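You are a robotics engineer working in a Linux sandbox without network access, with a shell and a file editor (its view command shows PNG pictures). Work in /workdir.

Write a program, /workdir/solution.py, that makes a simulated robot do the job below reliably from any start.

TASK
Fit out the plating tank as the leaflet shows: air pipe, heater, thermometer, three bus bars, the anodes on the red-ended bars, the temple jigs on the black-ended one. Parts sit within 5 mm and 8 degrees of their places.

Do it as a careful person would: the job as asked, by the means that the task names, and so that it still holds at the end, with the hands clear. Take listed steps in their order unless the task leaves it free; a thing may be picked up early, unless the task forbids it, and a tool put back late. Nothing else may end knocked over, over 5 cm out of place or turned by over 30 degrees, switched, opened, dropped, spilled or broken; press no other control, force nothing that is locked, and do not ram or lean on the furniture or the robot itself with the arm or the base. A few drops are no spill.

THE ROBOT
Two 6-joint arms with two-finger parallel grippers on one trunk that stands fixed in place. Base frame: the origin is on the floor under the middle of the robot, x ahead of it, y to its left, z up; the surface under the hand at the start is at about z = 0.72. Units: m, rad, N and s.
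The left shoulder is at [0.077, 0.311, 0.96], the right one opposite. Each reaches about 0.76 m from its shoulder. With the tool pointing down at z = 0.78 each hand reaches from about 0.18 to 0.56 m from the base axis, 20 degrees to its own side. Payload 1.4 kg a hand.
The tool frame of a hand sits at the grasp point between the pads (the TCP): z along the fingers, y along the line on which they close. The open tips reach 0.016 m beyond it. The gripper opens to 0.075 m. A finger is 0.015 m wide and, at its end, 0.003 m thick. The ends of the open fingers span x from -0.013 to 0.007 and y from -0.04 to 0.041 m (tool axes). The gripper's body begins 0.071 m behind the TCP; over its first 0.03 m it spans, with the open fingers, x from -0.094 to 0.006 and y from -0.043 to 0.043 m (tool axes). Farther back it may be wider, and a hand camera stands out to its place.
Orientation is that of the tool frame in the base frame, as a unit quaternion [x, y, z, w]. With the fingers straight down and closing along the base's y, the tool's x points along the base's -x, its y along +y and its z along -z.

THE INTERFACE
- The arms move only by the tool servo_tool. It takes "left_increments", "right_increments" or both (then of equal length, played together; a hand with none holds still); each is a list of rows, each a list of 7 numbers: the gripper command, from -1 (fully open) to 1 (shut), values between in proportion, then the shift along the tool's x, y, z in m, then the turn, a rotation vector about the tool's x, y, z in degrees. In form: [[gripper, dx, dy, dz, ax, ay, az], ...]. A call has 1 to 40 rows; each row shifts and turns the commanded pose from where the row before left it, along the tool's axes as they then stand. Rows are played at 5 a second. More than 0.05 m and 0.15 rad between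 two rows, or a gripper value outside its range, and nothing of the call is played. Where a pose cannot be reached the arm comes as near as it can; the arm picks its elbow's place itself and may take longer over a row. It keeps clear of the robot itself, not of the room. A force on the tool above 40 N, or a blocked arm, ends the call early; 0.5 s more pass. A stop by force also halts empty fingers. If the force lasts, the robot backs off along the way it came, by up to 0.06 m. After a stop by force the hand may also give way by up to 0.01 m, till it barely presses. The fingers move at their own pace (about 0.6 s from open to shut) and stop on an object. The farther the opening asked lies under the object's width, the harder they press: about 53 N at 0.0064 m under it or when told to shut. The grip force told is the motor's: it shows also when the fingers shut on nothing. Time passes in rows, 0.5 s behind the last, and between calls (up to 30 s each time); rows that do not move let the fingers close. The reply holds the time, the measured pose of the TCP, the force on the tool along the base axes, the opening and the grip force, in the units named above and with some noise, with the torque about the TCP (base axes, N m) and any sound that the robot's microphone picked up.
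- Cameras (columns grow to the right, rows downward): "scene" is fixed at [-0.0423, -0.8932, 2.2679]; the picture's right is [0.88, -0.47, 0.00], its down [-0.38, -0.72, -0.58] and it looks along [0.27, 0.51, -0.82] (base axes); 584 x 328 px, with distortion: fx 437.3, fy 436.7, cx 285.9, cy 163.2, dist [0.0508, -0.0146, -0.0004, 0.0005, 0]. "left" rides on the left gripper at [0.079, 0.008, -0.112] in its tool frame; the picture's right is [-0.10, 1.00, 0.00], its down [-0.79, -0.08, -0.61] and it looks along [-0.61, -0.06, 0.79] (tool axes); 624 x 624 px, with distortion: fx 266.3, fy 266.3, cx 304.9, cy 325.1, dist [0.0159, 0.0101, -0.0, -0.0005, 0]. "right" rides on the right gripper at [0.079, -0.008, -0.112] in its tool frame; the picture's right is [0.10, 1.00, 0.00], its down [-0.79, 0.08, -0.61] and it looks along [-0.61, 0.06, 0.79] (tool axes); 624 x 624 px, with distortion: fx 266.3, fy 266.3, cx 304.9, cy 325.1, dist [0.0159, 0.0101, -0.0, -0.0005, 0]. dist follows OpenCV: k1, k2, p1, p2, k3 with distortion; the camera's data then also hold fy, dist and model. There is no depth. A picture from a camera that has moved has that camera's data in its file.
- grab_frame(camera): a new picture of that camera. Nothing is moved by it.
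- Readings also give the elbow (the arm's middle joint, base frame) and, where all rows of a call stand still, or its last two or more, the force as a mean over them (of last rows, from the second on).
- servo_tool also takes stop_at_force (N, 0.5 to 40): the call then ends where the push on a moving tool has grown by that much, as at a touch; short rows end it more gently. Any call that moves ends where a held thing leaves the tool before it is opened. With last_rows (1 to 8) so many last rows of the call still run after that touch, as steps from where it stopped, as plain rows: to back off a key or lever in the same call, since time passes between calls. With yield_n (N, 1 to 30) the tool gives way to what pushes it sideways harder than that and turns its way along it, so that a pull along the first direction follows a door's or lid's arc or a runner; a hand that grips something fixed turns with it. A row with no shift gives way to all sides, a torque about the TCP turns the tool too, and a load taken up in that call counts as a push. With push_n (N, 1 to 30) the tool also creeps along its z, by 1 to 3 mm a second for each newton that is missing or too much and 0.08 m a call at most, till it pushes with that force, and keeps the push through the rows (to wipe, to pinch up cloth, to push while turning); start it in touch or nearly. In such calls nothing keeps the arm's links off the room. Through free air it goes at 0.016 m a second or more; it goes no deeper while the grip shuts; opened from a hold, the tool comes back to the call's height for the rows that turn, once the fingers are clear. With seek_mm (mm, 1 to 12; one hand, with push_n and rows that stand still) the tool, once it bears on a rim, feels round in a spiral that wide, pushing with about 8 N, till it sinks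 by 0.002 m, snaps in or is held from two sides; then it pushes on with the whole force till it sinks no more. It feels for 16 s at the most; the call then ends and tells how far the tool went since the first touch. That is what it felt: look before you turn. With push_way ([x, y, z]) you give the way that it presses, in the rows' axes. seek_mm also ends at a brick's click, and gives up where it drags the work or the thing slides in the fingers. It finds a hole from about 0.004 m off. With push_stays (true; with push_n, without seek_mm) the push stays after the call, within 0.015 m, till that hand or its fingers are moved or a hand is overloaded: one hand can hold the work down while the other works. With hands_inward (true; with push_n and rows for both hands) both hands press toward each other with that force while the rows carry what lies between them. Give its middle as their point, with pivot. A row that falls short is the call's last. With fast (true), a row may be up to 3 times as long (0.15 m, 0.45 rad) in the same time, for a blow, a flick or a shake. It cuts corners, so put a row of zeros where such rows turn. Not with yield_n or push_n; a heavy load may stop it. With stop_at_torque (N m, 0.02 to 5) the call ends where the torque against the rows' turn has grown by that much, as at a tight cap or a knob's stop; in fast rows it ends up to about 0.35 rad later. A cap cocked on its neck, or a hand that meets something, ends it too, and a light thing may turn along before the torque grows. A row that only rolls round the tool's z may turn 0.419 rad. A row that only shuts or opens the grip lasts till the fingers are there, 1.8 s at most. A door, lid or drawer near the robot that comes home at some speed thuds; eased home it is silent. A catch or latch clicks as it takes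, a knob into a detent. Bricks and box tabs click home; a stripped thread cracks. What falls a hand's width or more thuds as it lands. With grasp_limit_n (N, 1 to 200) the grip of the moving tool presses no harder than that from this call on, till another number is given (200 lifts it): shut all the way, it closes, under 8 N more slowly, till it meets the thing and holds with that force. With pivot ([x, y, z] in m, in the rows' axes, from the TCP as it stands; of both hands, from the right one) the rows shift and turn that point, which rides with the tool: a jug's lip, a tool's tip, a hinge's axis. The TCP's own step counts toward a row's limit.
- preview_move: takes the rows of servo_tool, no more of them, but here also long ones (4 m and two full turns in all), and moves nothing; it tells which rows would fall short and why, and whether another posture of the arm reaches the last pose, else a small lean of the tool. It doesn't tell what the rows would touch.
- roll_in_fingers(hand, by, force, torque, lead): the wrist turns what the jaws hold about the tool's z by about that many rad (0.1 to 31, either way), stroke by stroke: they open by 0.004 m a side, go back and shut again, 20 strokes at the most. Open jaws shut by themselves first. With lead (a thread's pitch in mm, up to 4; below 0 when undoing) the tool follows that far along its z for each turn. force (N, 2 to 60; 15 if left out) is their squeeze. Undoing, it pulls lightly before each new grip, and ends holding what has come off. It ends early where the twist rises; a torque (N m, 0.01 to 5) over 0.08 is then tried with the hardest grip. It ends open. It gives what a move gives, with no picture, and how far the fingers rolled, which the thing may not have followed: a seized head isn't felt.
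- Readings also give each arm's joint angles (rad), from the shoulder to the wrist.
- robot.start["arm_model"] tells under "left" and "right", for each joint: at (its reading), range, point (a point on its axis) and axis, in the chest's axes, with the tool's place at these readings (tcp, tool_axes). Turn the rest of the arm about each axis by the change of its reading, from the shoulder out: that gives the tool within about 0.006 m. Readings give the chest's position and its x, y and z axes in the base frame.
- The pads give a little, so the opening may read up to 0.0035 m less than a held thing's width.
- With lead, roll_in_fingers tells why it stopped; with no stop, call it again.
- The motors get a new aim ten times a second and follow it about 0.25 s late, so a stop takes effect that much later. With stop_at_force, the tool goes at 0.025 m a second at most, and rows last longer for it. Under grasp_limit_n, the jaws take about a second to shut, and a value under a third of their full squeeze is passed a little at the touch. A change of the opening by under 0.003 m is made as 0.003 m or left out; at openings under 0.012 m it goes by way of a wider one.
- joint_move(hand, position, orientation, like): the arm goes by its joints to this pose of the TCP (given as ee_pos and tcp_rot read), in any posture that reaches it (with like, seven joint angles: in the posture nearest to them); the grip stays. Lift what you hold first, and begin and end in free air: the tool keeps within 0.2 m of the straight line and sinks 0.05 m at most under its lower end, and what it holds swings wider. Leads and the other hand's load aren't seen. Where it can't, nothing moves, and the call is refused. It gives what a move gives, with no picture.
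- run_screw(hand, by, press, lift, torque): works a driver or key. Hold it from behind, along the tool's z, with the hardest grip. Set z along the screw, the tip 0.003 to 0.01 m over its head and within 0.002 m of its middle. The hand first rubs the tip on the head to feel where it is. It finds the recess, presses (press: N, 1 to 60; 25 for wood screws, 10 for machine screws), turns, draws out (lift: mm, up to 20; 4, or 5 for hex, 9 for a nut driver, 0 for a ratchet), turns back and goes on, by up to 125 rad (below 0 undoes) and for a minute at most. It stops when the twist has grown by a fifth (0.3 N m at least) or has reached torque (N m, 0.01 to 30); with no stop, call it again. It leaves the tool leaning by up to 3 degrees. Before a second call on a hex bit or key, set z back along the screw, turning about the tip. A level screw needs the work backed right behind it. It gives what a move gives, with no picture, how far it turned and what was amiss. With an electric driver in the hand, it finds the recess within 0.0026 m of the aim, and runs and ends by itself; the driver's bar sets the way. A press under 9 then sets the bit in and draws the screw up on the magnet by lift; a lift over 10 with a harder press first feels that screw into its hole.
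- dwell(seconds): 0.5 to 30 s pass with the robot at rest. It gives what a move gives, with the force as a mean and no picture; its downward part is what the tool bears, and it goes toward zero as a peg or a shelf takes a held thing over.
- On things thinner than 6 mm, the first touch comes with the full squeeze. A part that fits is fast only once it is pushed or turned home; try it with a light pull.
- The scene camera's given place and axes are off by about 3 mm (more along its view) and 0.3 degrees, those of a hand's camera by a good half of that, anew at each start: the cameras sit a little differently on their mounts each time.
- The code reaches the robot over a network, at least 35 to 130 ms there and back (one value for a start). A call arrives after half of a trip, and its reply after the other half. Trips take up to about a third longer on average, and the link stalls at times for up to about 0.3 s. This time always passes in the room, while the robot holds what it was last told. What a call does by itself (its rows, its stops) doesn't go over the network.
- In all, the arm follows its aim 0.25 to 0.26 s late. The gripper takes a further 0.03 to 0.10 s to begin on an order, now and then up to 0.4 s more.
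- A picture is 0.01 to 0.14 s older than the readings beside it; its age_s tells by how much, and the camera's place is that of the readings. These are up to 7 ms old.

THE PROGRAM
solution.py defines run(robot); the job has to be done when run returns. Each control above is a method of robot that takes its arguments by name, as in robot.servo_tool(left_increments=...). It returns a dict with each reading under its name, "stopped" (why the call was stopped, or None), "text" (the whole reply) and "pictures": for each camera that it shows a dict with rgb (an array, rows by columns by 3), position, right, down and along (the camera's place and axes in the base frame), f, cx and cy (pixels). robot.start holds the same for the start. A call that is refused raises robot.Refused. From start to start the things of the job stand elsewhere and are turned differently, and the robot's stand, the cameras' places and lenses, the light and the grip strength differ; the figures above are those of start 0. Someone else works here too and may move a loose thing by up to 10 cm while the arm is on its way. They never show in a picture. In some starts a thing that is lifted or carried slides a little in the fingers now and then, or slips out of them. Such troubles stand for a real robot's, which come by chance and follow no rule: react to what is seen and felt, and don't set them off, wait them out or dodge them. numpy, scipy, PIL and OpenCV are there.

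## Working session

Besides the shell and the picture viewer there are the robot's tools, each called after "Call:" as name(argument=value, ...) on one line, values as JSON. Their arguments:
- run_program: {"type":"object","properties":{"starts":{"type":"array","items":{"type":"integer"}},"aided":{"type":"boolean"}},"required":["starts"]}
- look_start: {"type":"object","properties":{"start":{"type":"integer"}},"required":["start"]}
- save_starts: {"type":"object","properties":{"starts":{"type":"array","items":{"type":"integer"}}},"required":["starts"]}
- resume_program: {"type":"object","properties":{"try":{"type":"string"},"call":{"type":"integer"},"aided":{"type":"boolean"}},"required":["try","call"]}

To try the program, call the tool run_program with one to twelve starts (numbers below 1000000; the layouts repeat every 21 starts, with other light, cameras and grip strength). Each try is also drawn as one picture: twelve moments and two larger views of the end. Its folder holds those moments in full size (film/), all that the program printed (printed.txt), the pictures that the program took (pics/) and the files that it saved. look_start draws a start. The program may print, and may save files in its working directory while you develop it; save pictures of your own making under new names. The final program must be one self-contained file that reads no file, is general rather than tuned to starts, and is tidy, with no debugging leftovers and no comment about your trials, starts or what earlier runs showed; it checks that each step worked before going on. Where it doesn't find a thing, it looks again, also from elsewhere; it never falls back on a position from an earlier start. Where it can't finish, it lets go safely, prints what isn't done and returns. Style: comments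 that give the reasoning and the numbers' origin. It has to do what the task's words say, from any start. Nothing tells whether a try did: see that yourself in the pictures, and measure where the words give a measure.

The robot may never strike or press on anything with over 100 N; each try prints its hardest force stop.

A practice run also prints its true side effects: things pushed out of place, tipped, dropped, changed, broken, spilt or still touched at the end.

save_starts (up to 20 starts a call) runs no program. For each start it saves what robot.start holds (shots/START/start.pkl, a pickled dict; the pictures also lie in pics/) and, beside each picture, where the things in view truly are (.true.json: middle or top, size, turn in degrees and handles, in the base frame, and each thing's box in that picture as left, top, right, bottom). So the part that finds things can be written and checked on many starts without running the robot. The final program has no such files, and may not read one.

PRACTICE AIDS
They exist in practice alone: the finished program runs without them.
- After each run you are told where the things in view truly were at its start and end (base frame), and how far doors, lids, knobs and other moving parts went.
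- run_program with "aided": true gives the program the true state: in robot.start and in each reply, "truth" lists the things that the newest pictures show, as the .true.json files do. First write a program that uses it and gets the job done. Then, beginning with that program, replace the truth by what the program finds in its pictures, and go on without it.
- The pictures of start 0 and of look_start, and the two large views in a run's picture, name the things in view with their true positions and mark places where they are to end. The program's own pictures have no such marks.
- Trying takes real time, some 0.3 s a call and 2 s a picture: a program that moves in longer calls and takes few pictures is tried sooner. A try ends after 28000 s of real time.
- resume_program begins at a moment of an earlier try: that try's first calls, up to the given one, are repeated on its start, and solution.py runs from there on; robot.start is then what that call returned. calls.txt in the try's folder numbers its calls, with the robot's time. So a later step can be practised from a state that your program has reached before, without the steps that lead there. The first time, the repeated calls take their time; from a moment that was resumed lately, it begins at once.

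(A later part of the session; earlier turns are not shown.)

```bash
cd /workdir && cat src/60_scene.py; cat dev/rec.py dev/x_trace.py dev/x_run.py
```

```text
# ------------------------------------------------------------ what stands where

ANYWHERE = slack(150, 150, 0.3, 0.1, 0.1, 30)
ASTRAY = slack(6, 6, 6, 8, 5, 5)  # a part that has missed its seat
FEWEST_SAMPLES = 20
# A thing that is where the fit puts it shows about 0.75 of its edges. Chance gives 0.25,
# and a fit that has slid along the thing's own long edges up to 0.6.
SEEN, SURE = 0.45, 0.62


class Thing(Frame):
    def __init__(self, table, name, shape):
        super().__init__(table.belief, table, np.eye(4), ANYWHERE)
        self.name, self.shape, self.lost = name, shape, True

    @property
    def located(self):
        return not self.lost and self.parent.located


class Part(Thing):
    """A thing that is to be fitted. Its home is where it is kept beforehand, its seat where it last rested."""

    def __init__(self, table, name, shape, home=None):
        super().__init__(table, name, shape)
        self.kind, self.home, self.seat = KINDS[name], home, None
        if home:
            self.rest_in(home)

    def rest_in(self, seat):
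        self.assume(seat.fixture, seat.local @ turn("x", self.kind.hang), self.kind.play)
        self.seat, self.lost = seat, False

    def sits_in(self, seat):
        """The task allows 5 mm and 8 degrees; some of that is kept back for errors of measurement."""
        resting = seat.pose @ turn("x", self.kind.hang)
        return (self.located and self.parent is seat.fixture
                and distance(self.pose, resting) < 4 * MM and angle_between(self.pose, resting) < 6)


class Seat:
    """A place for a part on a fixture, in mm from the fixture's origin or from another one."""

    def __init__(self, fixture, u, v, z, origin=np.eye(4)):
        self.fixture, self.u, self.v, self.z, self.origin = fixture, u, v, z, origin

    @property
    def local(self):
        return self.origin @ shift(self.u, self.v, self.z)

    @property
    def pose(self):
        return self.fixture.pose @ self.local


class BarSeat(Seat):
    """A hook's place on a bus bar in the tank. The bar has some play in its notches."""

    def __init__(self, tank, bar, u):
        super().__init__(tank, u, 0, 125.7)
        self.bar = bar

    @property
    def local(self):
        u, v, _ = apply(self.bar.value, (self.u * MM, 0, 7.7 * MM)) / MM
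        return shift((u + self.u) / 2, v, self.z)


class Scene:
    """The things on the table, and the means to find and measure them in pictures."""

    def __init__(self, belief, arms):
        self.belief, self.arms = belief, arms
        self.table = table = Frame(belief, None, np.eye(4), np.zeros(6))
        self.tank = Thing(table, "tank", TANK)
        self.anode_stand = Thing(table, "anode stand", ANODE_STAND)
        self.jig_stand = Thing(table, "jig stand", JIG_STAND)
        self.holder = Thing(table, "heater holder", HOLDER)
        self.rest = Thing(table, "bar rest", BAR_REST)
        self.pipe = Part(table, "air pipe", PIPE)
        self.heater = Part(table, "heater", HEATER, Seat(self.holder, -25, 0, 103.7))
        self.thermometer = Part(table, "thermometer", THERMOMETER, Seat(self.holder, 25, 0, 103.7))
        self.bars = [Part(table, "bus bar", BAR, Seat(self.rest, 0, v, 20)) for v in (30, 0, -30)]
        self.anodes = [Part(table, "anode", ANODE, Seat(self.anode_stand, u, v, 117.7))
                       for v in (-35, 35) for u in (37, -37)]
        self.jigs = [Part(table, "jig", JIG, Seat(self.jig_stand, 0, v, 117.7)) for v in (-35, 35)]
        self.fixtures = [self.tank, self.anode_stand, self.jig_stand, self.holder, self.rest]
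        self.things = [frame for frame in belief.frames if isinstance(frame, Thing)]

    def load_of(self, fixture):
        return [t for t in self.things if t.parent is fixture and not t.lost]

    def shapes(self, without=()):
        return [(t.shape, t.pose) for t in self.things if t.located and t not in without]

    def jostle(self, fixture):
        """Nothing is screwed down: a touch may shift a fixture a little, and its load within its play."""
        if fixture is not self.table:
            fixture.loosen(slack(0.6, 0.6, 0, 0, 0, 0.3))
            for part in self.load_of(fixture):
                part.loosen(0.25 * part.kind.play)

    def take(self, arm, part, skew):
        """The closing pads square a part up and centre it. That also tells where the camera sits on the hand."""
        fixture, part.value = part.parent, part.value @ turn("x", skew)
        part.hand_to(arm.hand)
        part.loosen(slack(0.5, 3, 0.5, 1.5, 1, 1.5), inv(part.value))
        across, point = part.value[1, :3], part.kind.point
        J = np.r_[across, np.cross(point, across)][None] @ part.relative_to(arm.hand)
        self.belief.update(J, self.belief.spread(J), -apply(part.value, point)[1:2], (0.3 * MM) ** 2)
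        arm.held, arm.first_hold = part, part.value
        self.jostle(fixture)

    def leave(self, arm, seat):
        self.jostle(seat.fixture)
        arm.held.rest_in(seat)
        arm.held = None
        arm.links.shake(size=2)

    # -- measuring

    def edges(self, view, camera, things):
        """For each of these things, the edge samples that the camera should see."""
        view.pose = camera.pose
        shapes, arms = {t: (t.shape, t.pose) for t in self.things if t.located}, [arm.shapes() for arm in self.arms]
        return {t: view.visible([(t.shape, t.pose)], sum(arms, [shapes[o] for o in shapes if o is not t]))
                for t in things}

    def hits(self, view, camera, things):
        return view.hits(np.vstack(list(self.edges(view, camera, things).values())))

    def support(self, view, camera, things):
        """The share of their edges that the picture shows; 0 if too few are in sight to tell."""
        hits = self.hits(view, camera, things)
        return hits.mean() if len(hits) >= FEWEST_SAMPLES else 0.0

    def agreement(self, view, camera):
        """How many more edge samples of the whole scene the picture shows than chance would.

        Taken over everything, a thing gains nothing by borrowing the edges of what it hides."""
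        return (self.hits(view, camera, [t for t in self.things if t.located]) - 0.35).sum()

    def spread(self, camera, things):
        """How the things' poses against the camera hang on the belief's errors, and their covariance.

        The added slack stands for the errors of the models themselves."""
        J = np.vstack([t.relative_to(camera) for t in things])
        return J, self.belief.spread(J) + np.diag(np.tile(slack(0.15, 0.15, 0.15, 0.07, 0.07, 0.07), len(things)) ** 2)

    def in_sight(self, view, camera, things):
        """Those of the things that show, the best seen first; their samples; their poses."""
        groups = self.edges(view, camera, things)
        things = sorted((t for t in things if len(groups[t]) >= FEWEST_SAMPLES), key=lambda t: -len(groups[t]))
        return things, [groups[t] for t in things], np.array([t.pose for t in things])

    def observe(self, view, camera, things, within=np.inf):
        """Fit the things to a picture, all at once, and correct the belief by those that fit."""
        things, groups, frames = self.in_sight(view, camera, things)
        if not things:
            return
        # First guesses move them all as one, since it is the camera that is least sure.
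        before, (J, spread) = self.belief.save(), self.spread(camera, things)
        fits = [view.fit(groups, frames, spread, spread[:, :6] @ np.linalg.solve(spread[:6, :6], guess), scale)
                for guess, scale in view.fine_guesses(np.vstack(groups), frames[0], spread[:6, :6], within)]
        x, _, groups = max(fits, key=lambda fit: view.hits(np.vstack(fit[2])).mean()
                           - 0.003 * fit[0] @ np.linalg.solve(spread, fit[0]))
        # From there other edges may be in sight, so the fit that counts starts afresh.
        # It is repeated without any thing that then proves doubtful.
        trusted = [t for t, samples in zip(things, groups) if view.hits(samples).mean() > SEEN - 0.1]
        while trusted:
            rows = np.repeat([t in trusted for t in things], 6)
            self.belief.update(J[rows], spread[rows][:, rows], x[rows], spread[rows][:, rows])
            shown, groups, frames = self.in_sight(view, camera, trusted)
            if shown:
                J_there, spread_there = self.spread(camera, shown)
                more, narrowed, groups = view.fit(groups, frames, spread_there, np.zeros(len(J_there)), 1)
                shown = [t for t, samples in zip(shown, groups) if view.hits(samples).mean() > SEEN]
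            if len(shown) == len(trusted):
                self.belief.update(J_there, spread_there, more, narrowed)
                return
            self.belief.restore(before)
            trusted = shown

    def observe_loose(self, view, camera, part, likely, unlikely):
        """Measure a part that has most likely kept its place. False if it should show and does not.

        likely and unlikely are (change to the belief, share of the part's edges that it has to
        win): a freer fit always wins some from grain and model errors. The unlikely change
        is tried only if the part's fit is poor without it."""
        def outcome(change, share):
            self.belief.restore(before)
            change()
            self.observe(view, camera, [part])
            merit = self.agreement(view, camera) - share * (count + 100)
            return merit, self.hits(view, camera, [part]), self.belief.save()

        before, count = self.belief.save(), len(self.hits(view, camera, [part]))
        if count < 2 * FEWEST_SAMPLES:  # it is behind something
            return True
        best = max((outcome(*option) for option in [(lambda: None, 0), *likely]), key=lambda result: result[0])
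        if best[1].sum() < SURE * len(best[1]):
            best = max(best, outcome(*unlikely), key=lambda result: result[0])
        self.belief.restore(best[2])
        return best[1].sum() > (SEEN - 0.1) * len(best[1])

    def observe_resting(self, view, camera, part):
        """Distant pictures may have led the fit astray, so it is also tried afresh from the seat."""
        return self.observe_loose(view, camera, part, [(lambda: part.rest_in(part.seat), 0.02)],
                                  (lambda: part.loosen(ASTRAY), 0.1))

    def observe_held(self, view, arm):
        """A part that slips sinks between the pads; one that touches something swings about them."""
        part, tool = arm.held, inv(arm.held.value)
        likely = [(lambda: part.loosen(slack(0.5, 0.5, 9, 1, 1, 0.3), pose(p=tool[:3, 3])), 0.07),
                  (lambda: part.loosen(slack(0.7, 0.1, 0.7, 0.3, 4, 0.3), tool), 0.06)]
        return self.observe_loose(view, arm.camera, part, likely,
                                  (lambda: part.loosen(slack(7, 0.2, 7, 1, 8, 1), tool), 0.13))

    def tell_bars_apart(self, view, camera):
        """The bar with the least red end caps is the black one."""
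        caps = np.array([(s * x, 0, 9.4) for s in (-1, 1) for x in range(140, 157, 4)]) * MM
        blinds = self.shapes(self.bars) + [s for arm in self.arms for s in arm.shapes()]
        view.pose = camera.pose
        colours = [view.colours(apply(bar.pose, caps), blinds) for bar in self.bars]
        if min(map(len, colours)) >= 4:
            redness = [np.median(c[:, 0] / c.sum(1)) for c in colours]
            if sorted(redness)[1] > min(redness) + 0.1:
                for bar, value in zip(self.bars, redness):
                    bar.shape = BLACK_BAR if value == min(redness) else RED_BAR

    def anchor(self, view, camera, without):
        """Measure all that is in sight, and follow what was moved.

        Returns, for the things on the table that show well, the share of their edges that were found."""
        self.observe(view, camera, [t for t in self.things if t.located and t not in without])
        supports = {}
        for thing in self.load_of(self.table):
            hits = self.hits(view, camera, [thing] + self.load_of(thing))
            if len(hits) > 3 * FEWEST_SAMPLES:
                supports[thing] = self.follow(view, camera, thing, hits.mean())
        return supports

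    # -- finding

    def follow(self, view, camera, thing, support):
        """If its fit is doubtful, take a clearly better one nearby or up to 10 cm away."""
        needed, last = max(SEEN, support) + 0.1, thing.pose
        around = [last @ shift(x, y) for x in (-80, 0, 80) for y in (-80, 0, 80)]
        for seeds, cell in (([last], slack(12, 12, 0.1, 0.1, 0.1, 4)), (around, slack(24, 24, 0.1, 0.1, 0.1, 12))):
            if support < SURE:
                support = self.search(view, camera, thing, seeds, cell, max(needed, support + 0.02)) or support
        return support

    def search(self, view, camera, thing, seeds, cell, needed):
        """Look for a thing standing on the table, in cells of this spread round the seed poses.

        Returns the share of its edges that were found, or None if that is less than needed."""
        before, was_lost, group = self.belief.save(), thing.lost, [thing] + self.load_of(thing)
        view.pose = camera.pose
        others = self.shapes(group)
        blinds = others + [s for arm in self.arms for s in arm.shapes()]
        layout = [(t.shape, inv(thing.pose) @ t.pose) for t in group]
        candidates = []
        for seed in seeds:
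            if not view.inside(view.project(apply(seed, thing.shape.corners))).any():
                continue
            samples = view.visible([(shape, seed @ M) for shape, M in layout], blinds)
            if len(samples) > 3 * FEWEST_SAMPLES:
                guesses = view.guesses(samples, seed, np.diag(cell ** 2), 2 if len(seeds) > 1 else 5, 1500)
                candidates += [(score * len(samples) ** 0.25, seed @ screw(x)) for score, x, _ in guesses]
        tried, best = [], (0, before)
        for _, M in sorted(candidates, key=lambda candidate: -candidate[0]):
            if len(tried) == 6 or best[0] > 0.75:
                break
            if any(distance(M, other) < 8 * MM and angle_between(M, other) < 6 for other in tried):
                continue
            if clearance([(thing.shape, M)], others) < -8 * MM:
                continue
            tried.append(M)
            thing.assume(self.table, on_table(*M[:2, 3], yaw_of(M)), ANYWHERE)
            thing.lost = False
            self.observe(view, camera, group, within=5)
            # A few edges that peep out from behind something else prove little.
            hits = self.hits(view, camera, group)
            alone = len(view.visible([(t.shape, t.pose) for t in group]))
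            support = hits.sum() / max(len(hits), 0.6 * alone, 4 * FEWEST_SAMPLES)
            best = max(best, (support, self.belief.save()), key=lambda result: result[0])
            self.belief.restore(before)
        found = best[0] >= needed
        self.belief.restore(best[1] if found else before)
        thing.lost = was_lost and not found
        if found and isinstance(thing, Part):
            thing.seat = Seat(self.table, 0, 0, 0, thing.value)
        return best[0] if found else None

    def search_table(self, view, camera, thing):
        """Anywhere within reach, turned up to 50 degrees either way from facing the robot."""
        seeds = [on_table(x, y, yaw) for x in (0.36, 0.48, 0.6) for y in np.arange(-0.54, 0.45, 0.12)
                 for yaw in (-123, -90, -57)]
        view.pose = camera.pose
        seeds = [M for M in seeds if view.inside(view.project(apply(M, [thing.shape.centre])))[0]]
        support = self.search(view, camera, thing, seeds, slack(36, 36, 0.1, 0.1, 0.1, 10), 0.5)
        if support and support < 0.75:
            self.search(view, camera, thing, [thing.pose], slack(12, 12, 0.1, 0.1, 0.1, 4), support + 0.03)

    def search_seats(self, view, camera, part, seats):
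        """Look for a lost part in or near these seats."""
        before, last = self.belief.save(), part.seat
        best = self.agreement(view, camera) + 15, before, None
        for seat, sigmas in itertools.product(seats, (2 * part.kind.play, ASTRAY, 2 * ASTRAY)):
            part.rest_in(seat)
            part.loosen(sigmas)
            self.observe(view, camera, [part])
            agreement = self.agreement(view, camera)
            if agreement > best[0] and self.support(view, camera, [part]) > SEEN + 0.1:
                best = agreement + 10, self.belief.save(), seat
            self.belief.restore(before)
        self.belief.restore(best[1])
        part.seat, part.lost = best[2] or last, best[2] is None
import pickle as _pk, time as _time, traceback as _tb
class Recorder:
    def __init__(s,robot):
        s._r=robot;s.start=robot.start;s.Refused=robot.Refused;s._f=open('log.pkl','wb');_pk.dump(robot.start,s._f);s.n=0;s.last=robot.start
    def __getattr__(s,name):
        def call(**k):
            s.n+=1
            try:r=getattr(s._r,name)(**k)
            except s.Refused as e:
                _pk.dump((name,k,str(e)),s._f);s._f.flush();raise
            o=dict(r)
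            if o.get('pictures'):o['pictures']={c:dict(p,rgb=cv2.imencode('.png',p['rgb'],[cv2.IMWRITE_PNG_COMPRESSION,1])[1]) for c,p in o['pictures'].items()}
            _pk.dump((name,k,o),s._f);s._f.flush();s.last=r
            return r
        return call
import os as _os
_T=open('trace.txt','w')
def _log(*a):print(*a,file=_T,flush=True)
def _f(v,k=1):return '['+' '.join('%.*f'%(k,x) for x in v)+']'
def _d(D):return _f(D[:3,3]/MM)+_f(np.degrees(rotvec(D)))
def _draw(view,groups,s=1):
    im=cv2.resize((255*(view.rgb[...,::-1]/255)**.7).astype(np.uint8),None,fx=s,fy=s,interpolation=cv2.INTER_CUBIC)
    for smp in groups:
        if not len(smp):continue
        _,xy,n=view.outline(smp);gap,w=view.match(xy,n,1.5)
        for p,g,k in zip(xy,gap,w):
            cv2.circle(im,tuple(np.round(((p+.5)*s-.5)*16).astype(int)),10,(0,255,0) if k>0 and abs(g)<1 else (0,0,255),-1,cv2.LINE_AA,4)
    return np.ascontiguousarray(im[::-1,::-1])
class _S:seat=None;part=None;job=None;sup={}
def _wrap(cls,name,after=None,before=None):
    f=getattr(cls,name)
    def g(s,*a,**k):
        if before:before(s,*a,**k)
        r=f(s,*a,**k)
        if after:after(s,r,*a,**k)
        return r
    setattr(cls,name,g)
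def _n():return _S.job.left.robot.n
def _play(s,r,commands,*a,**k):
    L=s.robot.last
    _log('    %d %s play%d at'%(_n(),s.side[0],len(commands)),_f(s.read[:3,3]/MM,0),'miss',_f((s.read[:3,3]-s.aim[:3,3])/MM),_f(np.degrees(rotvec(s.read@inv(s.aim)))),
         'trim',_f(s.trim/MM),'F',_f(L[s.side+'_wrist_force'],0),'w %.1f'%s.opening,L['stopped'] or '',L.get('sound','') or '')
_wrap(Arm,'play',_play)
def _look(s,r,arm,*a):
    _S.arm=arm;_S.t=_n()
    _log('  %d LOOK %s'%(_n(),arm.side[0]),' '.join('%s %.2f'%(t.name[:5],v) for t,v in s.supports.items()));_pic()
def _pic():
    s=_S.job;_os.makedirs('look',exist_ok=True)
    cv2.imwrite('look/%04d.jpg'%_n(),_draw(s.view,s.scene.edges(s.view,_S.arm.camera,[t for t in s.scene.things if t.located]).values()))
_wrap(Job,'look',_look)
_SN=open('snap.pkl','wb')
def _snap(a,r):
    j=_S.job;F=j.belief.frames;ix=lambda f:None if f is None else F.index(f)
    _pk.dump(dict(n=_n(),side=a.side,cov=j.belief.cov,frames=[(ix(f.parent),f.value,getattr(f,'lost',None)) for f in F],
        bars=[(b.shape is RED_BAR)+2*(b.shape is BLACK_BAR) for b in j.scene.bars],arms=[(x.links.q,x.opening,ix(x.held)) for x in j.arms]),_SN);_SN.flush()
_wrap(Arm,'picture',_snap)
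def print(*a,file=None,flush=False,_p=print):
    if file:_p(*a,file=file,flush=True)
    else:
        _p('%d SAY'%_n(),*a,file=_T,flush=True)
        if not a[0].startswith('Trying'):_p(*a)
def _loose(sc,r,view,camera,p,*a):
    s=_S.job;arm=_S.arm;_pic()
    txt='      = %s %.2f'%(p.name,r)
    if _S.seat:txt+=' seat'+_d(inv(_S.seat.pose)@p.pose)+' sd'+_f(np.sqrt(np.diag(s.belief.spread(p.relative_to(s.scene.tank))))[:3]/MM)
    if getattr(_S,'plan',None):txt+=' grip'+_d(inv(p.pose)@arm.hand.pose@inv(_S.plan.grip)@pose(p=_S.plan.grip[:3,3])@pose(p=-_S.plan.grip[:3,3]))
    T=[t for t in arm.robot.last.get('truth',[]) if p.name in t['name']]
    if T:
        c=apply(p.pose,p.shape.centre-[0,0,.003*(p.name in('heater','thermometer'))]);t=min(T,key=lambda t:np.linalg.norm(c-t['centre']))
        txt+=' true'+_f((t['centre']-c)/MM)+' tilt %s'%t['tilt']
    _log(txt)
_wrap(Scene,'observe_loose',_loose)
def _pick(s,part,plan):
    _S.plan=plan;_S.seat=None;z=plan.grip[:3,2]
    _log('%d PICK %s %s az %.0f tilt %.0f lean %d'%(_n(),part.name,plan.arm.side,np.degrees(np.arctan2(z[1],z[0])),np.degrees(np.arccos(-z[2])),plan.lean))
_wrap(Job,'pick',before=_pick)
def _put(s,plan):_S.seat=plan.seat;_log('%d PUT %s %s u %.0f v %.0f lean %d'%(_n(),plan.arm.held.name,getattr(plan.seat.fixture,'name','table'),*(plan.seat.local[:2,3]/MM),plan.lean))
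_wrap(Job,'put',before=_put)
def _init(s,r,*a):_S.job=s
_wrap(Job,'__init__',_init)
def _audit(s):_S.seat=_S.plan=None;_log('%d AUDIT'%_n())
_wrap(Job,'audit',before=_audit)
_wrap(Job,'find_part',lambda s,r,st:_log('%d FOUND'%_n(),st.part.name,_d(inv(st.part.seat.pose)@st.part.pose)),lambda s,st:_log('%d FIND'%_n(),st.name))
_wrap(Job,'find_fixture',before=lambda s,f:_log('%d FIND'%_n(),f.name))
_run=run
def run(robot):
    try:_run(Recorder(robot));_log('END')
    except (Exception,SystemExit):print('CRASH '+_tb.format_exc()[-500:])
```

```bash
cd /workdir && cat dev/tr.sh dev/truth.py dev/layouts.py dev/t22.py dev/ed.py dev/snap.py; ls runs | tail -30; ls runs/018_start0; grep -E "SAY|PICK|PUT|AUDIT" runs/018_start0/trace.txt
```

```text
# tr.sh RUN from to [all]: trace lines between call numbers
awk -v a=$2 -v b=$3 -v all=$4 '{if($1 ~ /^[0-9]+$/)n=$1; if(n>=a&&n<=b&&(all!=""||($0!~/play/&&$0!~/LOOK/)))print (($1=="=")?n:"") $0}' /workdir/runs/$1/trace.txt | sed 's/  */ /g; s/-0\.0/0/g; s/\b0\.0\b/0/g' | cut -c1-190
# truth.py RUN n.. : true centres of parts in the true tank frame at those calls
import sys,pickle,numpy as np
def calls_of(run):
    f=open('runs/%s/log.pkl'%run,'rb');start=pickle.load(f);calls=[]
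    while True:
        try:n,k,o=pickle.load(f)
        except EOFError:break
        if isinstance(o,dict):o.pop('pictures',None)
        calls.append((n,k,o))
    return start,calls
if __name__=='__main__':
    st,C=calls_of(sys.argv[1]);print(C[int(sys.argv[2])-1][2]['truth'][:3])
import json,glob,pickle
from lib import *
def truth(i,root='shots'):
    T={}
    for cam in('scene','left','right'):
        for t in json.load(open(f'/workdir/{root}/{i}/pics/000_{cam}.true.json'))['things']:
            T.setdefault(t['name'],{})[tuple(t['centre'])]=t
    return {k:list(v.values()) for k,v in T.items()}
def layout(i,root='shots'):
    T=truth(i,root);W={}
    for k,n in dict(tank='plating tank',pipe='air pipe',rest='bar rest',holder='heater holder',jstand='jig stand',astand='anode stand').items():
        if n in T: t=T[n][0];W[k]=on_table(*t['centre'][:2],t['yaw'])
    if 'pipe' in W: W['pipe']=W['pipe']@shift(15.5,1.5)
    if 'astand' not in W and len(T.get('nickel anode',[]))==4:
        a=T['nickel anode'];c=np.mean([t['centre'] for t in a],0);W['astand']=on_table(*c[:2],a[0]['yaw'])@shift(0,-1)
    return W
def start(i,root='shots'): return pickle.load(open(f'/workdir/{root}/{i}/start.pkl','rb'))
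# plans on all layouts, ideal world
import sys,time;sys.path.insert(0,'dev')
from lib import *;from layouts import *
class R:pass
K=[0]
def desc(p):
    z=p.grip[:3,2];return '%s%3d/%2d/%2d:%2d'%(p.arm.side[0],np.degrees(np.arctan2(z[1],z[0]))%360+.5,np.degrees(np.arccos(-z[2]))+.5,p.lean+100*p.skew,1e3*p.arm.links.margin(np.array(poses_in(p.seat,K[0].kind,p.lean))@p.grip).min())
def world(i):
    r=R();r.start=start(i);J=Job(r);S=J.scene;W=layout(i)
    for t,k in {S.tank:'tank',S.rest:'rest',S.anode_stand:'astand',S.jig_stand:'jstand',S.holder:'holder',S.pipe:'pipe'}.items():
        if k in W:t.value=W[k];t.lost=False
    for b,s in zip(S.bars,(RED_BAR,RED_BAR,BLACK_BAR)):b.shape=s
    return J
def dry(J):
    out=[];J.survey=lambda:None;J.withdraw=lambda a:None
    def pick(part,plan):K[0]=part;out.append(desc(plan));J.part=part
    def put(plan):J.part.rest_in(plan.seat)
    J.pick,J.put=pick,put
    inst=J.install
    def install(part,*a):
        if not part.located:out.append('?');return
        try:J.plan(part,a[0],[*(a[1] if len(a)>1 else []),part.home] if part.home else [])
        except Trouble:out.append('NONE-'+part.name);part.rest_in(a[0]);return
        inst(part,*a);out[-1]+='|'
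    J.install=install;J.fit_out();return ''.join(out)
if __name__=='__main__':
  for i in map(int,sys.argv[1:]):
    t0=time.time();print(i,dry(world(i)),'%.1fs'%(time.time()-t0))
def sub(path,a,b,n=1):
    t=open('/workdir/'+path).read();assert t.count(a)>=1,(path,a);open('/workdir/'+path,'w').write(t.replace(a,b,n))
def cut(path,a,b,new):
    t=open('/workdir/'+path).read();i=t.index(a);j=t.index(b,i) if b else len(t);open('/workdir/'+path,'w').write(t[:i]+new+t[j:])
# Rebuilds the job as it stood before a look of a recorded run.
import sys,pickle;sys.path.insert(0,'/workdir/dev')
from viz import *
import lib
class Run:
    def __init__(s,name):
        s.name=name;f=open('/workdir/runs/%s/log.pkl'%name,'rb');s.start=pickle.load(f);s.calls=[]
        while True:
            try:s.calls.append(pickle.load(f))
            except EOFError:break
        f=open('/workdir/runs/%s/snap.pkl'%name,'rb');s.snaps={}
        while True:
            try:d=pickle.load(f);s.snaps[d['n']]=d
            except EOFError:break
        s.job=Job(s)
    def picture(s,n):
        p=s.calls[n-1][2]['pictures'][s.snaps[n]['side']];return dict(p,rgb=cv2.imdecode(p['rgb'],1))
    def truth(s,n):return s.calls[n-1][2].get('truth',[])
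    def at(s,n,view=True):
        d=s.snaps[n];j=s.job;F=j.belief.frames;j.belief.cov=d['cov']
        for f,(p,v,l) in zip(F,d['frames']):
            f.parent=None if p is None else F[p];f.value=v
            if l is not None:f.lost=l
        for b,k in zip(j.scene.bars,d['bars']):b.shape=[BAR,RED_BAR,BLACK_BAR][k]
        for a,(q,o,h) in zip(j.arms,d['arms']):
            a.links.q=q;a.links._terms=a.links.terms(q);a.opening=o;a.held=None if h is None else F[h]
        arm=j.left if d['side']=='left' else j.right
        if view:j.view=View(s.picture(n))
        return j,arm
    def true_error(s,n,p):
        T=[t for t in s.truth(n) if p.name in t['name']]
        if not T:return None,None
        c=apply(p.pose,p.shape.centre-[0,0,.003*(p.name in('heater','thermometer'))]);t=min(T,key=lambda t:np.linalg.norm(c-t['centre']))
        return (t['centre']-c)/MM,t
def f1(v,k=1):return '['+' '.join('%.*f'%(k,x) for x in v)+']'
def dd(D):return f1(D[:3,3]/MM)+f1(np.degrees(rotvec(D)))
010_start11
010_start13
010_start15
010_start18
010_start20
010_start3
010_start5
010_start6
010_start7
010_start9
011_start0
011_start5
012_start5
013_start5
014_start5
015_start5
016_start5
016_start7
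017_start0
017_start3
017_start5
017_start7
018_start0
018_start10
018_start12
018_start2
018_start4
018_start5
018_start7
018_start8
calls.txt
film
film.png
log.pkl
look
pics
printed.txt
snap.pkl
solution.py
trace.txt
18 PICK air pipe right az 110 tilt 46 lean 0
49 PUT air pipe tank u 0 v 0 lean 0
96 PICK heater left az 70 tilt 43 lean 0
138 PUT heater tank u -111 v 26 lean 0
159 SAY Trying again: the heater is held up on its way in.
159 PUT heater tank u -111 v 26 lean 0
209 PICK thermometer right az 120 tilt 52 lean 0
251 PUT thermometer tank u 111 v 26 lean 0
301 PICK bus bar right az 180 tilt 31 lean 16
333 PUT bus bar tank u 0 v 48 lean 16
372 PICK bus bar right az 180 tilt 31 lean 6
400 PUT bus bar tank u 0 v 0 lean 6
442 PICK bus bar right az 180 tilt 25 lean 0
472 PUT bus bar tank u 0 v -48 lean 0
512 PICK anode left az 90 tilt 37 lean 0
553 PUT anode tank u -51 v -48 lean 0
599 PICK anode right az 90 tilt 46 lean 0
638 PUT anode tank u 49 v 49 lean 0
683 PICK anode left az 90 tilt 49 lean 4
721 PUT anode tank u -51 v 49 lean 4
768 PICK anode left az 90 tilt 55 lean 0
805 PUT anode tank u 49 v -49 lean 0
851 PICK anode left az 90 tilt 37 lean 0
890 PUT anode tank u -51 v -49 lean 0
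938 PICK jig right az 90 tilt 31 lean 0
976 PUT jig tank u 60 v 0 lean 0
1035 PICK jig right az 90 tilt 46 lean 0
1075 PUT jig tank u -60 v 0 lean 0
1134 AUDIT
1143 SAY The tank is fitted out.
```

```bash
cd /workdir && bash dev/tr.sh 018_start0 138 209 all; bash dev/tr.sh 018_start0 301 372 all
```

```text
 138 LOOK l tank 0.73 anode 0.78 heate 0.79
138 = heater 0.68 grip[-0.4 -2.0 -2.7][0.6 -0.2 0.9] true[3.3 -1.3 0.3] tilt 1
138 PUT heater tank u -111 v 26 lean 0
 139 l play35 at [571 67 973] miss [-2.7 -2.0 0.9] [-0.4 0.4 -0.4] trim [0 0 0] F [0 1 2] w 22.7 
 141 LOOK l tank 0.87 jig s 0.62
141 = heater 0.76 seat[0.6 0.2 122.5][3.8 -2.0 -0.9] sd[0.5 1.0 0.5] grip[-0.7 -2.2 -3.2][-2.9 1.3 1.6] true[0.6 -0.1 0.2] tilt 5
 142 l play1 at [576 69 970] miss [3.1 1.9 1.2] [0.1 -0.8 0.2] trim [0.7 1.2 -0.2] F [-11 5 -4] w 22.7 
 143 l play1 at [573 71 966] miss [-0.7 3.8 -0.9] [0.6 0.2 0.4] trim [-0.5 0.3 -0.7] F [6 -2 3] w 22.7 
 144 l play1 at [573 69 965] miss [-0.4 1.9 0.4] [0.5 0 0.2] trim [-0.1 -0.9 -0.3] F [5 -2 2] w 22.7 
 145 l play1 at [573 68 963] miss [0.1 1.1 1.1] [0.4 -0.1 0.3] trim [0.1 -2.0 -0.5] F [3 -0 3] w 22.7 
 146 l play1 at [573 67 962] miss [0 0.1 1.7] [0.3 -0.2 0.3] trim [0 -2.7 -0.9] F [2 1 1] w 22.7 
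 148 LOOK l tank 0.86 anode 0.72 jig s 0.64
148 = heater 0.75 seat[-0.2 0.6 108.9][0.3 0.3 0.1] sd[0.3 0.7 0.4] grip[-0.7 -2.1 -3.2][-2.9 1.2 1.8] true[0.8 0.1 -0.1] tilt 1
 149 l play1 at [572 66 958] miss [-0.6 -0.5 1.5] [0.4 -0.1 0.3] trim [-0.2 -3.0 -1.1] F [-5 4 -0] w 22.7 
 150 l play1 at [573 67 955] miss [0 -0.3 1.7] [0.4 -0.1 0.6] trim [0 -3.1 -1.7] F [-1 2 1] w 22.7 
 151 l play1 at [573 66 952] miss [-0.6 -0.8 1.1] [0.4 0 0.6] trim [-0.1 -3.2 -2.3] F [2 1 2] w 22.7 
 152 l play1 at [572 66 948] miss [-0.8 -0.4 0.8] [0.4 0.1 0.6] trim [0.1 -3.2 -2.8] F [0 0 2] w 22.7 
 153 l play1 at [574 66 946] miss [0.6 -1.2 1.6] [0.4 -0.1 0.6] trim [0.5 -3.3 -3.1] F [1 0 2] w 22.7 
 154 l play1 at [573 64 944] miss [-0.8 -1.5 -1.6] [0.4 -0.1 0] trim [0.1 -3.2 -2.8] F [-8 4 -1] w 22.7 
 156 LOOK l tank 0.85 anode 0.67 jig s 0.65
156 = heater 0.76 seat[1.9 0.2 92.4][0.1 0.7 0.6] sd[0.3 0.6 0.3] grip[-0.6 -2.1 -3.2][-2.8 1.2 1.8] true[1.4 0 -0.5] tilt 1
 157 l play1 at [574 64 951] miss [0.7 -2.0 1.9] [0.4 -0.5 0.3] trim [0.4 -3.2 -1.7] F [-5 4 -2] w 22.7 
 158 l play1 at [573 66 952] miss [-0.3 -0.7 -2.8] [0.2 0 0.1] trim [-0.2 -2.6 -2.5] F [-4 2 -4] w 22.7 
 159 l play1 at [574 66 959] miss [-0.4 -1.8 -1.7] [0.3 0.1 0] trim [-0.1 -2.5 -1.4] F [-3 2 -4] w 22.7 
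159 SAY Trying again: the heater is held up on its way in.
159 PUT heater tank u -111 v 26 lean 0
 160 l play2 at [573 67 971] miss [-0.8 -0.4 -0.5] [0 0.3 -0.1] trim [0 0 0] F [-0 -0 -0] w 22.7 
 162 LOOK l tank 0.87 anode 0.75 jig s 0.67
162 = heater 0.77 seat[1.9 -2.3 116.1][-0.5 0.1 -0.6] sd[0.3 0.5 0.3] grip[-0.6 -2.2 -3.0][-2.9 1.2 2.1] true[1.2 0.1 -0.2] tilt 0
 163 l play1 at [574 69 970] miss [-0.4 -0.3 0.8] [-0.2 0.3 0] trim [1.1 -0.2 1.2] F [-1 -1 1] w 22.7 
 164 l play1 at [574 69 969] miss [-0.3 -0.5 1.6] [-0.3 0.3 -0.1] trim [1.5 0 0.9] F [4 -2 3] w 22.7 
 165 l play1 at [574 68 967] miss [0.4 -0.9 2.4] [-0.3 0.2 -0.1] trim [1.8 0.5 0.3] F [3 -1 2] w 22.7 
 166 l play1 at [573 69 962] miss [-0.6 0.1 -0.2] [-0.1 0.5 0] trim [1.7 1.0 -0.7] F [6 -2 2] w 22.7 
 167 l play1 at [575 68 961] miss [0.6 -0.4 1.1] [-0.2 0.3 0.1] trim [2.3 1.1 -0.6] F [4 -1 2] w 22.7 
 169 LOOK l tank 0.84 anode 0.73 jig s 0.67
169 = heater 0.78 seat[0.7 0.8 108.5][-0.2 -0.3 0] sd[0.3 0.5 0.3] grip[-0.6 -2.2 -3.0][-2.9 1.2 2.1] true[1.0 0.2 0.3] tilt 1
 170 l play1 at [575 70 957] miss [0.6 0.6 0.5] [-0.3 0.3 0.2] trim [2.1 1.4 -0.7] F [5 -2 2] w 22.7 
 171 l play1 at [575 70 952] miss [0.5 1.1 -1.5] [-0.2 0.4 0.1] trim [2.1 1.3 -0.9] F [7 -3 2] w 22.7 
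 172 l play1 at [576 70 951] miss [1.4 0.5 0.7] [-0.3 0.2 0.2] trim [2.2 1.0 -0.3] F [6 -2 2] w 22.7 
 173 l play1 at [574 70 946] miss [0 0.7 -1.9] [-0.2 0.6 0.1] trim [1.8 1.0 -0.6] F [8 -4 0] w 22.7 
 174 l play1 at [575 69 946] miss [1.0 0.1 1.0] [-0.3 0.3 0.2] trim [2.2 0.8 0.2] F [5 -3 2] w 22.7 
 176 LOOK l tank 0.85 anode 0.72 jig s 0.68
176 = heater 0.75 seat[-1.0 1.6 93.0][-0.3 -0.3 -0.1] sd[0.2 0.4 0.3] grip[-0.6 -2.2 -3.0][-2.9 1.2 2.3] true[1.2 -0.4 -0.1] tilt 1
 177 l play1 at [574 69 941] miss [0.5 1.2 -1.0] [0 0.3 0.1] trim [1.9 1.0 0.2] F [8 -4 1] w 22.7 
 178 l play1 at [574 69 939] miss [0.5 1.1 -0.5] [0.2 0.3 0.2] trim [2.0 0.5 0.6] F [8 -3 1] w 22.7 
 179 l play1 at [575 69 938] miss [1.3 1.1 1.1] [0.1 0.1 0.2] trim [2.0 -0.1 0.8] F [4 -2 2] w 22.7 
 180 l play1 at [574 68 935] miss [0.7 0 0.4] [0.1 0.1 0.2] trim [1.5 -0.6 0.4] F [6 -4 2] w 22.7 
 181 l play1 at [574 68 932] miss [0.1 -0.1 -0.7] [0 0.2 0.3] trim [1.3 -0.7 0.2] F [6 -3 2] w 22.7 
 182 l play1 at [574 68 930] miss [0.1 -0.3 0.2] [0.2 0.2 0.2] trim [1.4 -0.7 0.5] F [2 -0 1] w 22.7 
 183 l play1 at [574 67 927] miss [0.3 -0.6 -0.4] [0.2 0.2 0.2] trim [1.6 -0.7 0.4] F [-9 5 -1] w 22.7 
 185 LOOK l tank 0.84 anode 0.68 jig s 0.69
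185 = heater 0.74 seat[-0.7 0.9 75.4][-0.3 0.1 0.4] sd[0.2 0.4 0.2] grip[-0.6 -2.2 -3.1][-2.9 1.2 2.3] true[0.8 -0.2 -0.5] tilt 0
 186 l play1 at [574 67 920] miss [0.4 0 0] [0.2 0.3 0.5] trim [1.7 -0.6 0.8] F [0 1 2] w 22.7 
 187 l play1 at [573 67 912] miss [0.1 0.1 0] [0.3 0.3 0.5] trim [1.7 -0.7 0.8] F [0 1 2] w 22.7 
 188 l play1 at [574 66 904] miss [0.5 0 0.2] [0.4 0.4 0.6] trim [1.9 -1.0 0.8] F [-0 1 2] w 22.7 
 189 l play1 at [574 66 897] miss [0.6 -0.1 0.1] [0.4 0.4 0.6] trim [2.0 -1.2 0.7] F [-1 0 2] w 22.7 
 190 l play1 at [574 66 889] miss [0.5 -0.1 0.2] [0.4 0.4 0.6] trim [2.1 -1.5 0.6] F [0 0 2] w 22.7 
 191 l play1 at [574 66 881] miss [0.6 0 0.1] [0.4 0.4 0.6] trim [2.2 -1.7 0.6] F [-1 1 2] w 22.7 
 192 l play1 at [574 66 874] miss [0.5 -0.5 0.3] [0.5 0.4 0.4] trim [2.3 -2.0 0.5] F [-0 1 2] w 22.7 
 193 l play1 at [574 65 865] miss [0.5 -1.0 -0.3] [0.5 0.4 0.6] trim [2.4 -2.2 0.4] F [-1 0 1] w 22.7 
 194 l play1 at [574 66 858] miss [0.5 -0.5 0] [0.5 0.4 0.6] trim [2.5 -2.1 0.5] F [-1 0 3] w 22.7 
 195 l play1 at [574 66 851] miss [0.7 -0.6 1.2] [0.5 0.4 0.6] trim [2.6 -2.3 0.5] F [1 0 6] w 22.7 
 197 LOOK l tank 0.78 anode 0.58 jig s 0.79
197 = heater 0.64 seat[0.4 1.0 -0.2][-0.3 0.4 0.4] sd[0.2 0.4 0.2] grip[-0.7 -2.1 -2.9][-2.9 1.2 2.5] true[0.9 -0.1 0.1] tilt 0
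 198 l play1 at [574 65 852] miss [0 -0.6 1.2] [0.1 0.1 0.1] trim [2.6 -2.3 0.5] F [-11 6 2] w 22.7 
 199 l play2 at [574 65 852] miss [-0.2 -0.5 1.9] [0.1 0.1 -0.1] trim [2.6 -2.3 0.5] F [-0 -1 0] w 39.7 
 200 l play1 at [578 63 863] miss [4.0 -2.8 1.7] [-0.1 -0.5 -0.1] trim [2.7 -2.1 -0.2] F [-4 1 -2] w 39.7 
 201 l play1 at [578 63 870] miss [3.8 -2.7 -0.5] [-0.1 -0.5 0] trim [1.5 -1.0 -0.9] F [0 1 -4] w 39.7 
 202 l play1 at [576 65 879] miss [1.8 -0.1 -0.9] [-0.1 -0.4 0] trim [0.3 0.1 -0.7] F [0 -0 -3] w 39.7 
 203 l play1 at [575 65 888] miss [1.0 -0.4 -0.6] [-0.1 -0.4 0] trim [-0.4 0.1 -0.4] F [-1 1 -4] w 39.7 
 205 LOOK l tank 0.82 anode 0.63 jig s 0.75
205 = heater 0.71 seat[0.3 0.3 0.1][-0.5 -0.4 0] sd[0.3 0.4 0.2] grip[0.4 -1.6 31.4][-2.7 2.1 2.8] true[1.6 0.1 -0.2] tilt 0
 206 l play1 at [576 67 895] miss [1.0 0.7 0.1] [-0.1 -0.2 0.2] trim [-0.8 -0.1 0.2] F [1 0 -4] w 39.7 
 207 l play1 at [576 66 902] miss [0.6 -0.5 -0.5] [-0.1 -0.2 0.1] trim [-1.2 -0.4 0.2] F [0 0 -3] w 39.7 
 208 l play1 at [575 66 911] miss [-0.2 -0.1 -0.2] [-0.1 -0.2 0.1] trim [-1.4 -0.2 0.4] F [1 -1 -4] w 39.7 
 209 l play1 at [576 67 919] miss [1.0 0.5 0.7] [-0.1 -0.2 0.1] trim [-1.3 -0.2 0.5] F [1 -0 -4] w 39.7 
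209 PICK thermometer right az 120 tilt 52 lean 0
 301 r play1 at [564 -152 927] miss [-0.3 -0.1 0] [0.2 -0.6 0.1] trim [-2.9 -1.8 -0.9] F [0 2 -2] w 42.4 
301 PICK bus bar right az 180 tilt 31 lean 16
 302 r play21 at [388 -42 932] miss [0.8 0.9 -0.4] [0.2 0.2 -0.6] trim [0 0 0] F [0 0 -3] w 21.4 
 304 LOOK r tank 0.83 anode 0.62 heate 0.83 bar r 0.74
304 = bus bar 0.87 grip[-0.4 2.5 183.4][0 0 -0.1] true[1.2 0.1 0.1] tilt 0
 305 r play1 at [382 -44 786] miss [-5.0 -1.5 -0.6] [-0.5 1.1 0.1] trim [0 0 0] F [-0 -1 3] w 21.4 
 307 LOOK r tank 0.70 anode 0.60 heate 0.78 bar r 0.77
307 = bus bar 0.85 grip[-3.0 -2.4 35.2][2.3 0.9 0] true[1.2 2.9 -3.1] tilt 0
 308 r play1 at [393 -43 785] miss [5.4 2.4 1.1] [0.8 -1.0 -0.3] trim [0.7 -0.2 0] F [-6 -2 2] w 21.4 
 309 r play1 at [388 -45 779] miss [0.7 0.7 -0.2] [0.5 -0.2 -0.1] trim [-0.5 -1.2 -0.4] F [-0 -1 3] w 21.4 
 310 r play1 at [388 -45 775] miss [0.5 0.4 0.1] [0.4 -0.3 -0.1] trim [-0.8 -1.5 -0.3] F [-1 -0 3] w 21.4 
 311 r play1 at [388 -45 770] miss [0.6 0.3 0.3] [0.5 -0.2 -0.1] trim [-1.0 -1.7 -0.4] F [-0 1 3] w 21.4 
 312 r play1 at [388 -45 765] miss [0.7 0.5 0.2] [0.4 -0.3 -0.1] trim [-1.3 -1.8 -0.5] F [0 -1 3] w 21.4 
 313 r play1 at [387 -45 760] miss [-0.1 0.3 -0.7] [0.4 -0.2 -0.1] trim [-1.6 -2.0 -0.6] F [-0 -1 4] w 21.4 
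 314 r play1 at [387 -45 756] miss [-0.5 0.1 0.1] [0.4 -0.3 -0.1] trim [-1.5 -2.2 -0.3] F [-3 -1 2] w 21.4 
 315 r play1 at [388 -46 751] miss [0.2 0 0.1] [0.4 -0.2 -0.1] trim [-1.4 -2.2 -0.4] F [-0 -1 2] w 21.4 
 317 LOOK r tank 0.85 heate 0.79 bar r 0.68
317 = bus bar 0.76 grip[0.4 -0.2 2.6][5.4 -0.7 0.1] true[2.2 1.5 0.2] tilt 0
 318 r play1 at [393 -45 748] miss [4.8 0.3 -0.2] [0.5 -1.3 -0.3] trim [-1.5 -2.1 -0.2] F [-6 -2 2] w 21.4 
 319 r play1 at [385 -46 747] miss [-2.0 -0.9 -1.1] [0.4 -0.2 0.2] trim [-2.7 -2.3 -0.1] F [-0 1 0] w 21.4 
 320 r play1 at [385 -46 747] miss [-2.4 -0.9 -0.9] [0.2 0 0.2] trim [-1.9 -1.9 0.3] F [-5 -3 2] w 21.4 
 321 r play1 at [386 -46 747] miss [-1.6 -1.3 -0.3] [0.2 0 0.1] trim [-0.9 -1.6 0.7] F [-4 -2 2] w 21.4 
 322 r play1 at [387 -44 748] miss [-0.3 0.3 0.6] [0.2 0 0.2] trim [-0.3 -1.0 0.8] F [-7 -3 3] w 21.4 
 323 r play2 at [388 -44 749] miss [0.7 0.5 1.4] [0.1 0 0.2] trim [-0.3 -1.0 0.8] F [-0 -0 3] w 5.7 
 325 LOOK r tank 0.90 bar r 0.78
325 = bus bar 0.85 grip[1.0 0.1 0.5][-0.1 1.0 0] true[1.4 0.7 0] tilt 6
 326 r play1 at [389 -44 752] miss [0.7 -0.4 -1.3] [-0.2 -0.1 -0.1] trim [-0.3 -1.3 0.3] F [5 2 -7] w 5.7 
 327 r play1 at [388 -46 756] miss [-0.3 -1.8 -1.3] [-0.3 -0.1 0] trim [-0.6 -1.1 0.8] F [5 3 -6] w 5.7 
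 328 r play1 at [387 -46 759] miss [-1.4 -2.1 -1.6] [-0.4 0.1 0.1] trim [-0.5 -0.4 1.3] F [0 1 -6] w 5.7 
 329 r play1 at [389 -45 771] miss [-0.8 -1.2 -0.8] [-0.3 0.1 0] trim [0.1 0.5 2.0] F [1 0 -6] w 5.7 
 330 r play1 at [391 -44 783] miss [-0.6 -0.5 0.2] [-0.3 0.1 0.1] trim [0.4 1.0 2.3] F [-0 1 -5] w 5.7 
 331 r play1 at [393 -43 793] miss [0.5 0.2 -0.4] [-0.4 0 0.1] trim [0.7 1.2 2.2] F [1 1 -7] w 5.7 
 333 LOOK r tank 0.85 anode 0.65 bar r 0.84
333 = bus bar 0.80 grip[0.7 0.1 0.4][0.2 1.1 -0.1] true[1.4 1.8 -0.3] tilt 7
333 PUT bus bar tank u 0 v 48 lean 16
 334 r play33 at [578 -50 906] miss [-4.4 -3.1 -2.5] [-1.0 0.9 -0.3] trim [0 0 0] F [-1 0 1] w 5.7 
 336 LOOK r tank 0.77 anode 0.44 heate 0.91 bar r 0.77
336 = bus bar 0.74 seat[1.4 -5.0 59.3][15.8 -0.5 0.1] sd[0.7 0.2 0.5] grip[0.7 0 0.6][0.1 1.0 -0.1] true[0.6 1.3 -0.2] tilt 16
 337 r play1 at [583 -49 900] miss [-0.1 -0.8 -3.2] [-0.5 0.4 -0.1] trim [1.2 1.2 1.0] F [1 0 1] w 5.7 
 338 r play1 at [583 -49 901] miss [0.5 -0.3 -1.0] [-0.5 0.3 -0.1] trim [1.3 1.6 2.2] F [1 1 1] w 5.7 
 339 r play1 at [582 -48 897] miss [-0.6 0.4 -2.6] [-0.5 0.5 0] trim [1.1 1.7 2.6] F [4 2 0] w 5.7 
 340 r play1 at [583 -48 896] miss [0 0.5 -0.7] [-0.4 0.4 0.1] trim [1.4 1.6 3.7] F [1 -0 -1] w 5.7 
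 341 r play1 at [583 -47 895] miss [0.3 1.2 0.9] [-0.4 0.2 0] trim [1.5 1.4 4.0] F [-0 -0 1] w 5.7 
 343 LOOK r tank 0.77 anode 0.46 heate 0.89 bar r 0.77
343 = bus bar 0.76 seat[-0.1 -1.0 47.2][16.0 -0.4 0] sd[0.7 0.2 0.4] grip[0.9 0 0.8][0 1.0 -0.1] true[0.6 1.0 -0.1] tilt 16
 344 r play1 at [581 -47 887] miss [-1.1 0.6 -2.4] [-0.5 0.4 0] trim [1.5 1.2 3.9] F [-9 -4 -4] w 5.7 
 345 r play1 at [582 -47 885] miss [-0.2 0.8 0.1] [-0.5 0.5 0] trim [2.0 1.0 4.9] F [-6 -2 -2] w 5.7 
 346 r play1 at [582 -48 881] miss [0 0 1.1] [-0.6 0.4 0] trim [2.1 0.8 4.9] F [-0 -0 0] w 5.7 
 347 r play1 at [582 -47 876] miss [0.1 0.1 0.4] [-0.6 0.4 0] trim [2.1 0.8 4.5] F [0 -0 1] w 5.7 
 348 r play1 at [583 -47 871] miss [0.2 0.9 0.3] [-0.5 0.3 0] trim [2.1 0.8 4.3] F [-1 -0 2] w 5.7 
 349 r play1 at [582 -47 867] miss [-0.4 0.2 0.1] [-0.5 0.5 0] trim [2.1 0.5 4.2] F [-0 -0 0] w 5.7 
 351 LOOK r tank 0.74 heate 0.86
351 = bus bar 0.69 seat[0.1 -1.4 19.4][15.8 -0.5 0] sd[0.7 0.2 0.4] grip[0.9 -0.1 0.9][0 1.0 -0.1] true[1.0 1.2 -0.3] tilt 16
 352 r play1 at [582 -48 864] miss [0.3 -0.8 -0.1] [-0.6 0.5 -0.1] trim [2.3 0.4 4.1] F [-5 -2 -0] w 5.7 
 353 r play1 at [583 -48 861] miss [0.8 -0.8 0.1] [-0.6 0.6 -0.1] trim [2.2 0.8 4.2] F [2 1 -0] w 5.7 
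 354 r play1 at [582 -47 858] miss [-0.2 -0.3 -0.1] [-0.6 0.6 -0.1] trim [1.9 1.1 4.2] F [3 1 0] w 5.7 
 355 r play1 at [582 -47 857] miss [0.3 -0.3 0.7] [-0.6 0.6 -0.1] trim [2.1 1.3 4.2] F [-4 -2 1] w 5.7 
 356 r play1 at [582 -47 853] miss [-0.1 -0.5 -0.4] [-0.6 0.7 0] trim [2.0 1.5 3.9] F [-8 -3 -1] w 5.7 
 357 r play1 at [582 -47 852] miss [0.2 -0.4 1.0] [-0.5 0.5 -0.1] trim [2.1 1.7 4.1] F [-1 -1 1] w 5.7 
 358 r play1 at [582 -46 848] miss [0.2 0.7 0.2] [-0.5 0.4 0] trim [2.1 2.0 3.7] F [-8 -4 -0] w 5.7 
 360 LOOK r tank 0.75
360 = bus bar 0.79 seat[-0.3 -1.3 1.0][15.7 -0.4 0.1] sd[0.6 0.2 0.4] grip[1.0 -0.1 0.9][-0.1 0.9 -0.1] true[0.9 0.8 0.1] tilt 16
 361 r play1 at [582 -44 850] miss [0.2 1.9 1.7] [0 0.3 0.1] trim [2.1 2.0 3.7] F [-12 -5 -2] w 5.7 
 362 r play2 at [586 -43 853] miss [3.6 3.3 5.4] [0.3 -0.4 0.2] trim [2.1 2.0 3.7] F [-7 -3 0] w 21.6 
 363 r play1 at [588 -40 866] miss [2.2 3.5 3.2] [0.4 -0.3 0.1] trim [0.9 0.8 2.5] F [-9 -4 -0] w 21.6 
 364 r play1 at [588 -40 872] miss [2.5 3.1 0.9] [0.8 -0.3 0.3] trim [0 -0.4 1.3] F [-0 1 -4] w 21.6 
 365 r play1 at [586 -41 881] miss [0.9 2.1 0.8] [0.8 -0.2 0.2] trim [-1.1 -1.6 1.0] F [2 2 -4] w 21.6 
 366 r play1 at [586 -42 889] miss [0.7 1.5 -0.3] [0.8 -0.1 0.3] trim [-1.4 -2.5 0.6] F [0 2 -3] w 21.6 
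 368 LOOK r tank 0.70 anode 0.44 heate 0.88 bar r 0.83
368 = bus bar 0.86 seat[-1.9 0.9 0.1][1.8 0 0.1] sd[0.5 0.2 0.3] grip[-3.9 1.3 42.1][14.2 1.7 0.4] true[0.5 0.8 0] tilt 0
 369 r play1 at [586 -42 898] miss [0.5 0.1 -0.7] [0.6 -0.3 0.1] trim [-1.3 -2.9 0.4] F [0 -0 -4] w 21.6 
 370 r play1 at [586 -42 905] miss [0.7 0.8 -2.5] [0.9 -0.4 0.2] trim [-1.5 -3.0 0.6] F [0 1 -4] w 21.6 
 371 r play1 at [586 -42 919] miss [1.2 0.7 2.4] [1.2 -0.8 0.1] trim [-1.8 -3.4 1.6] F [-7 -2 -2] w 21.6 
 372 r play1 at [584 -43 924] miss [-0.9 -0.6 -1.0] [1.0 -0.1 0.2] trim [-2.3 -3.7 0.6] F [-6 -1 -3] w 21.6 
372 PICK bus bar right az 180 tilt 31 lean 6
```

View /workdir/runs/018_start0/film.png

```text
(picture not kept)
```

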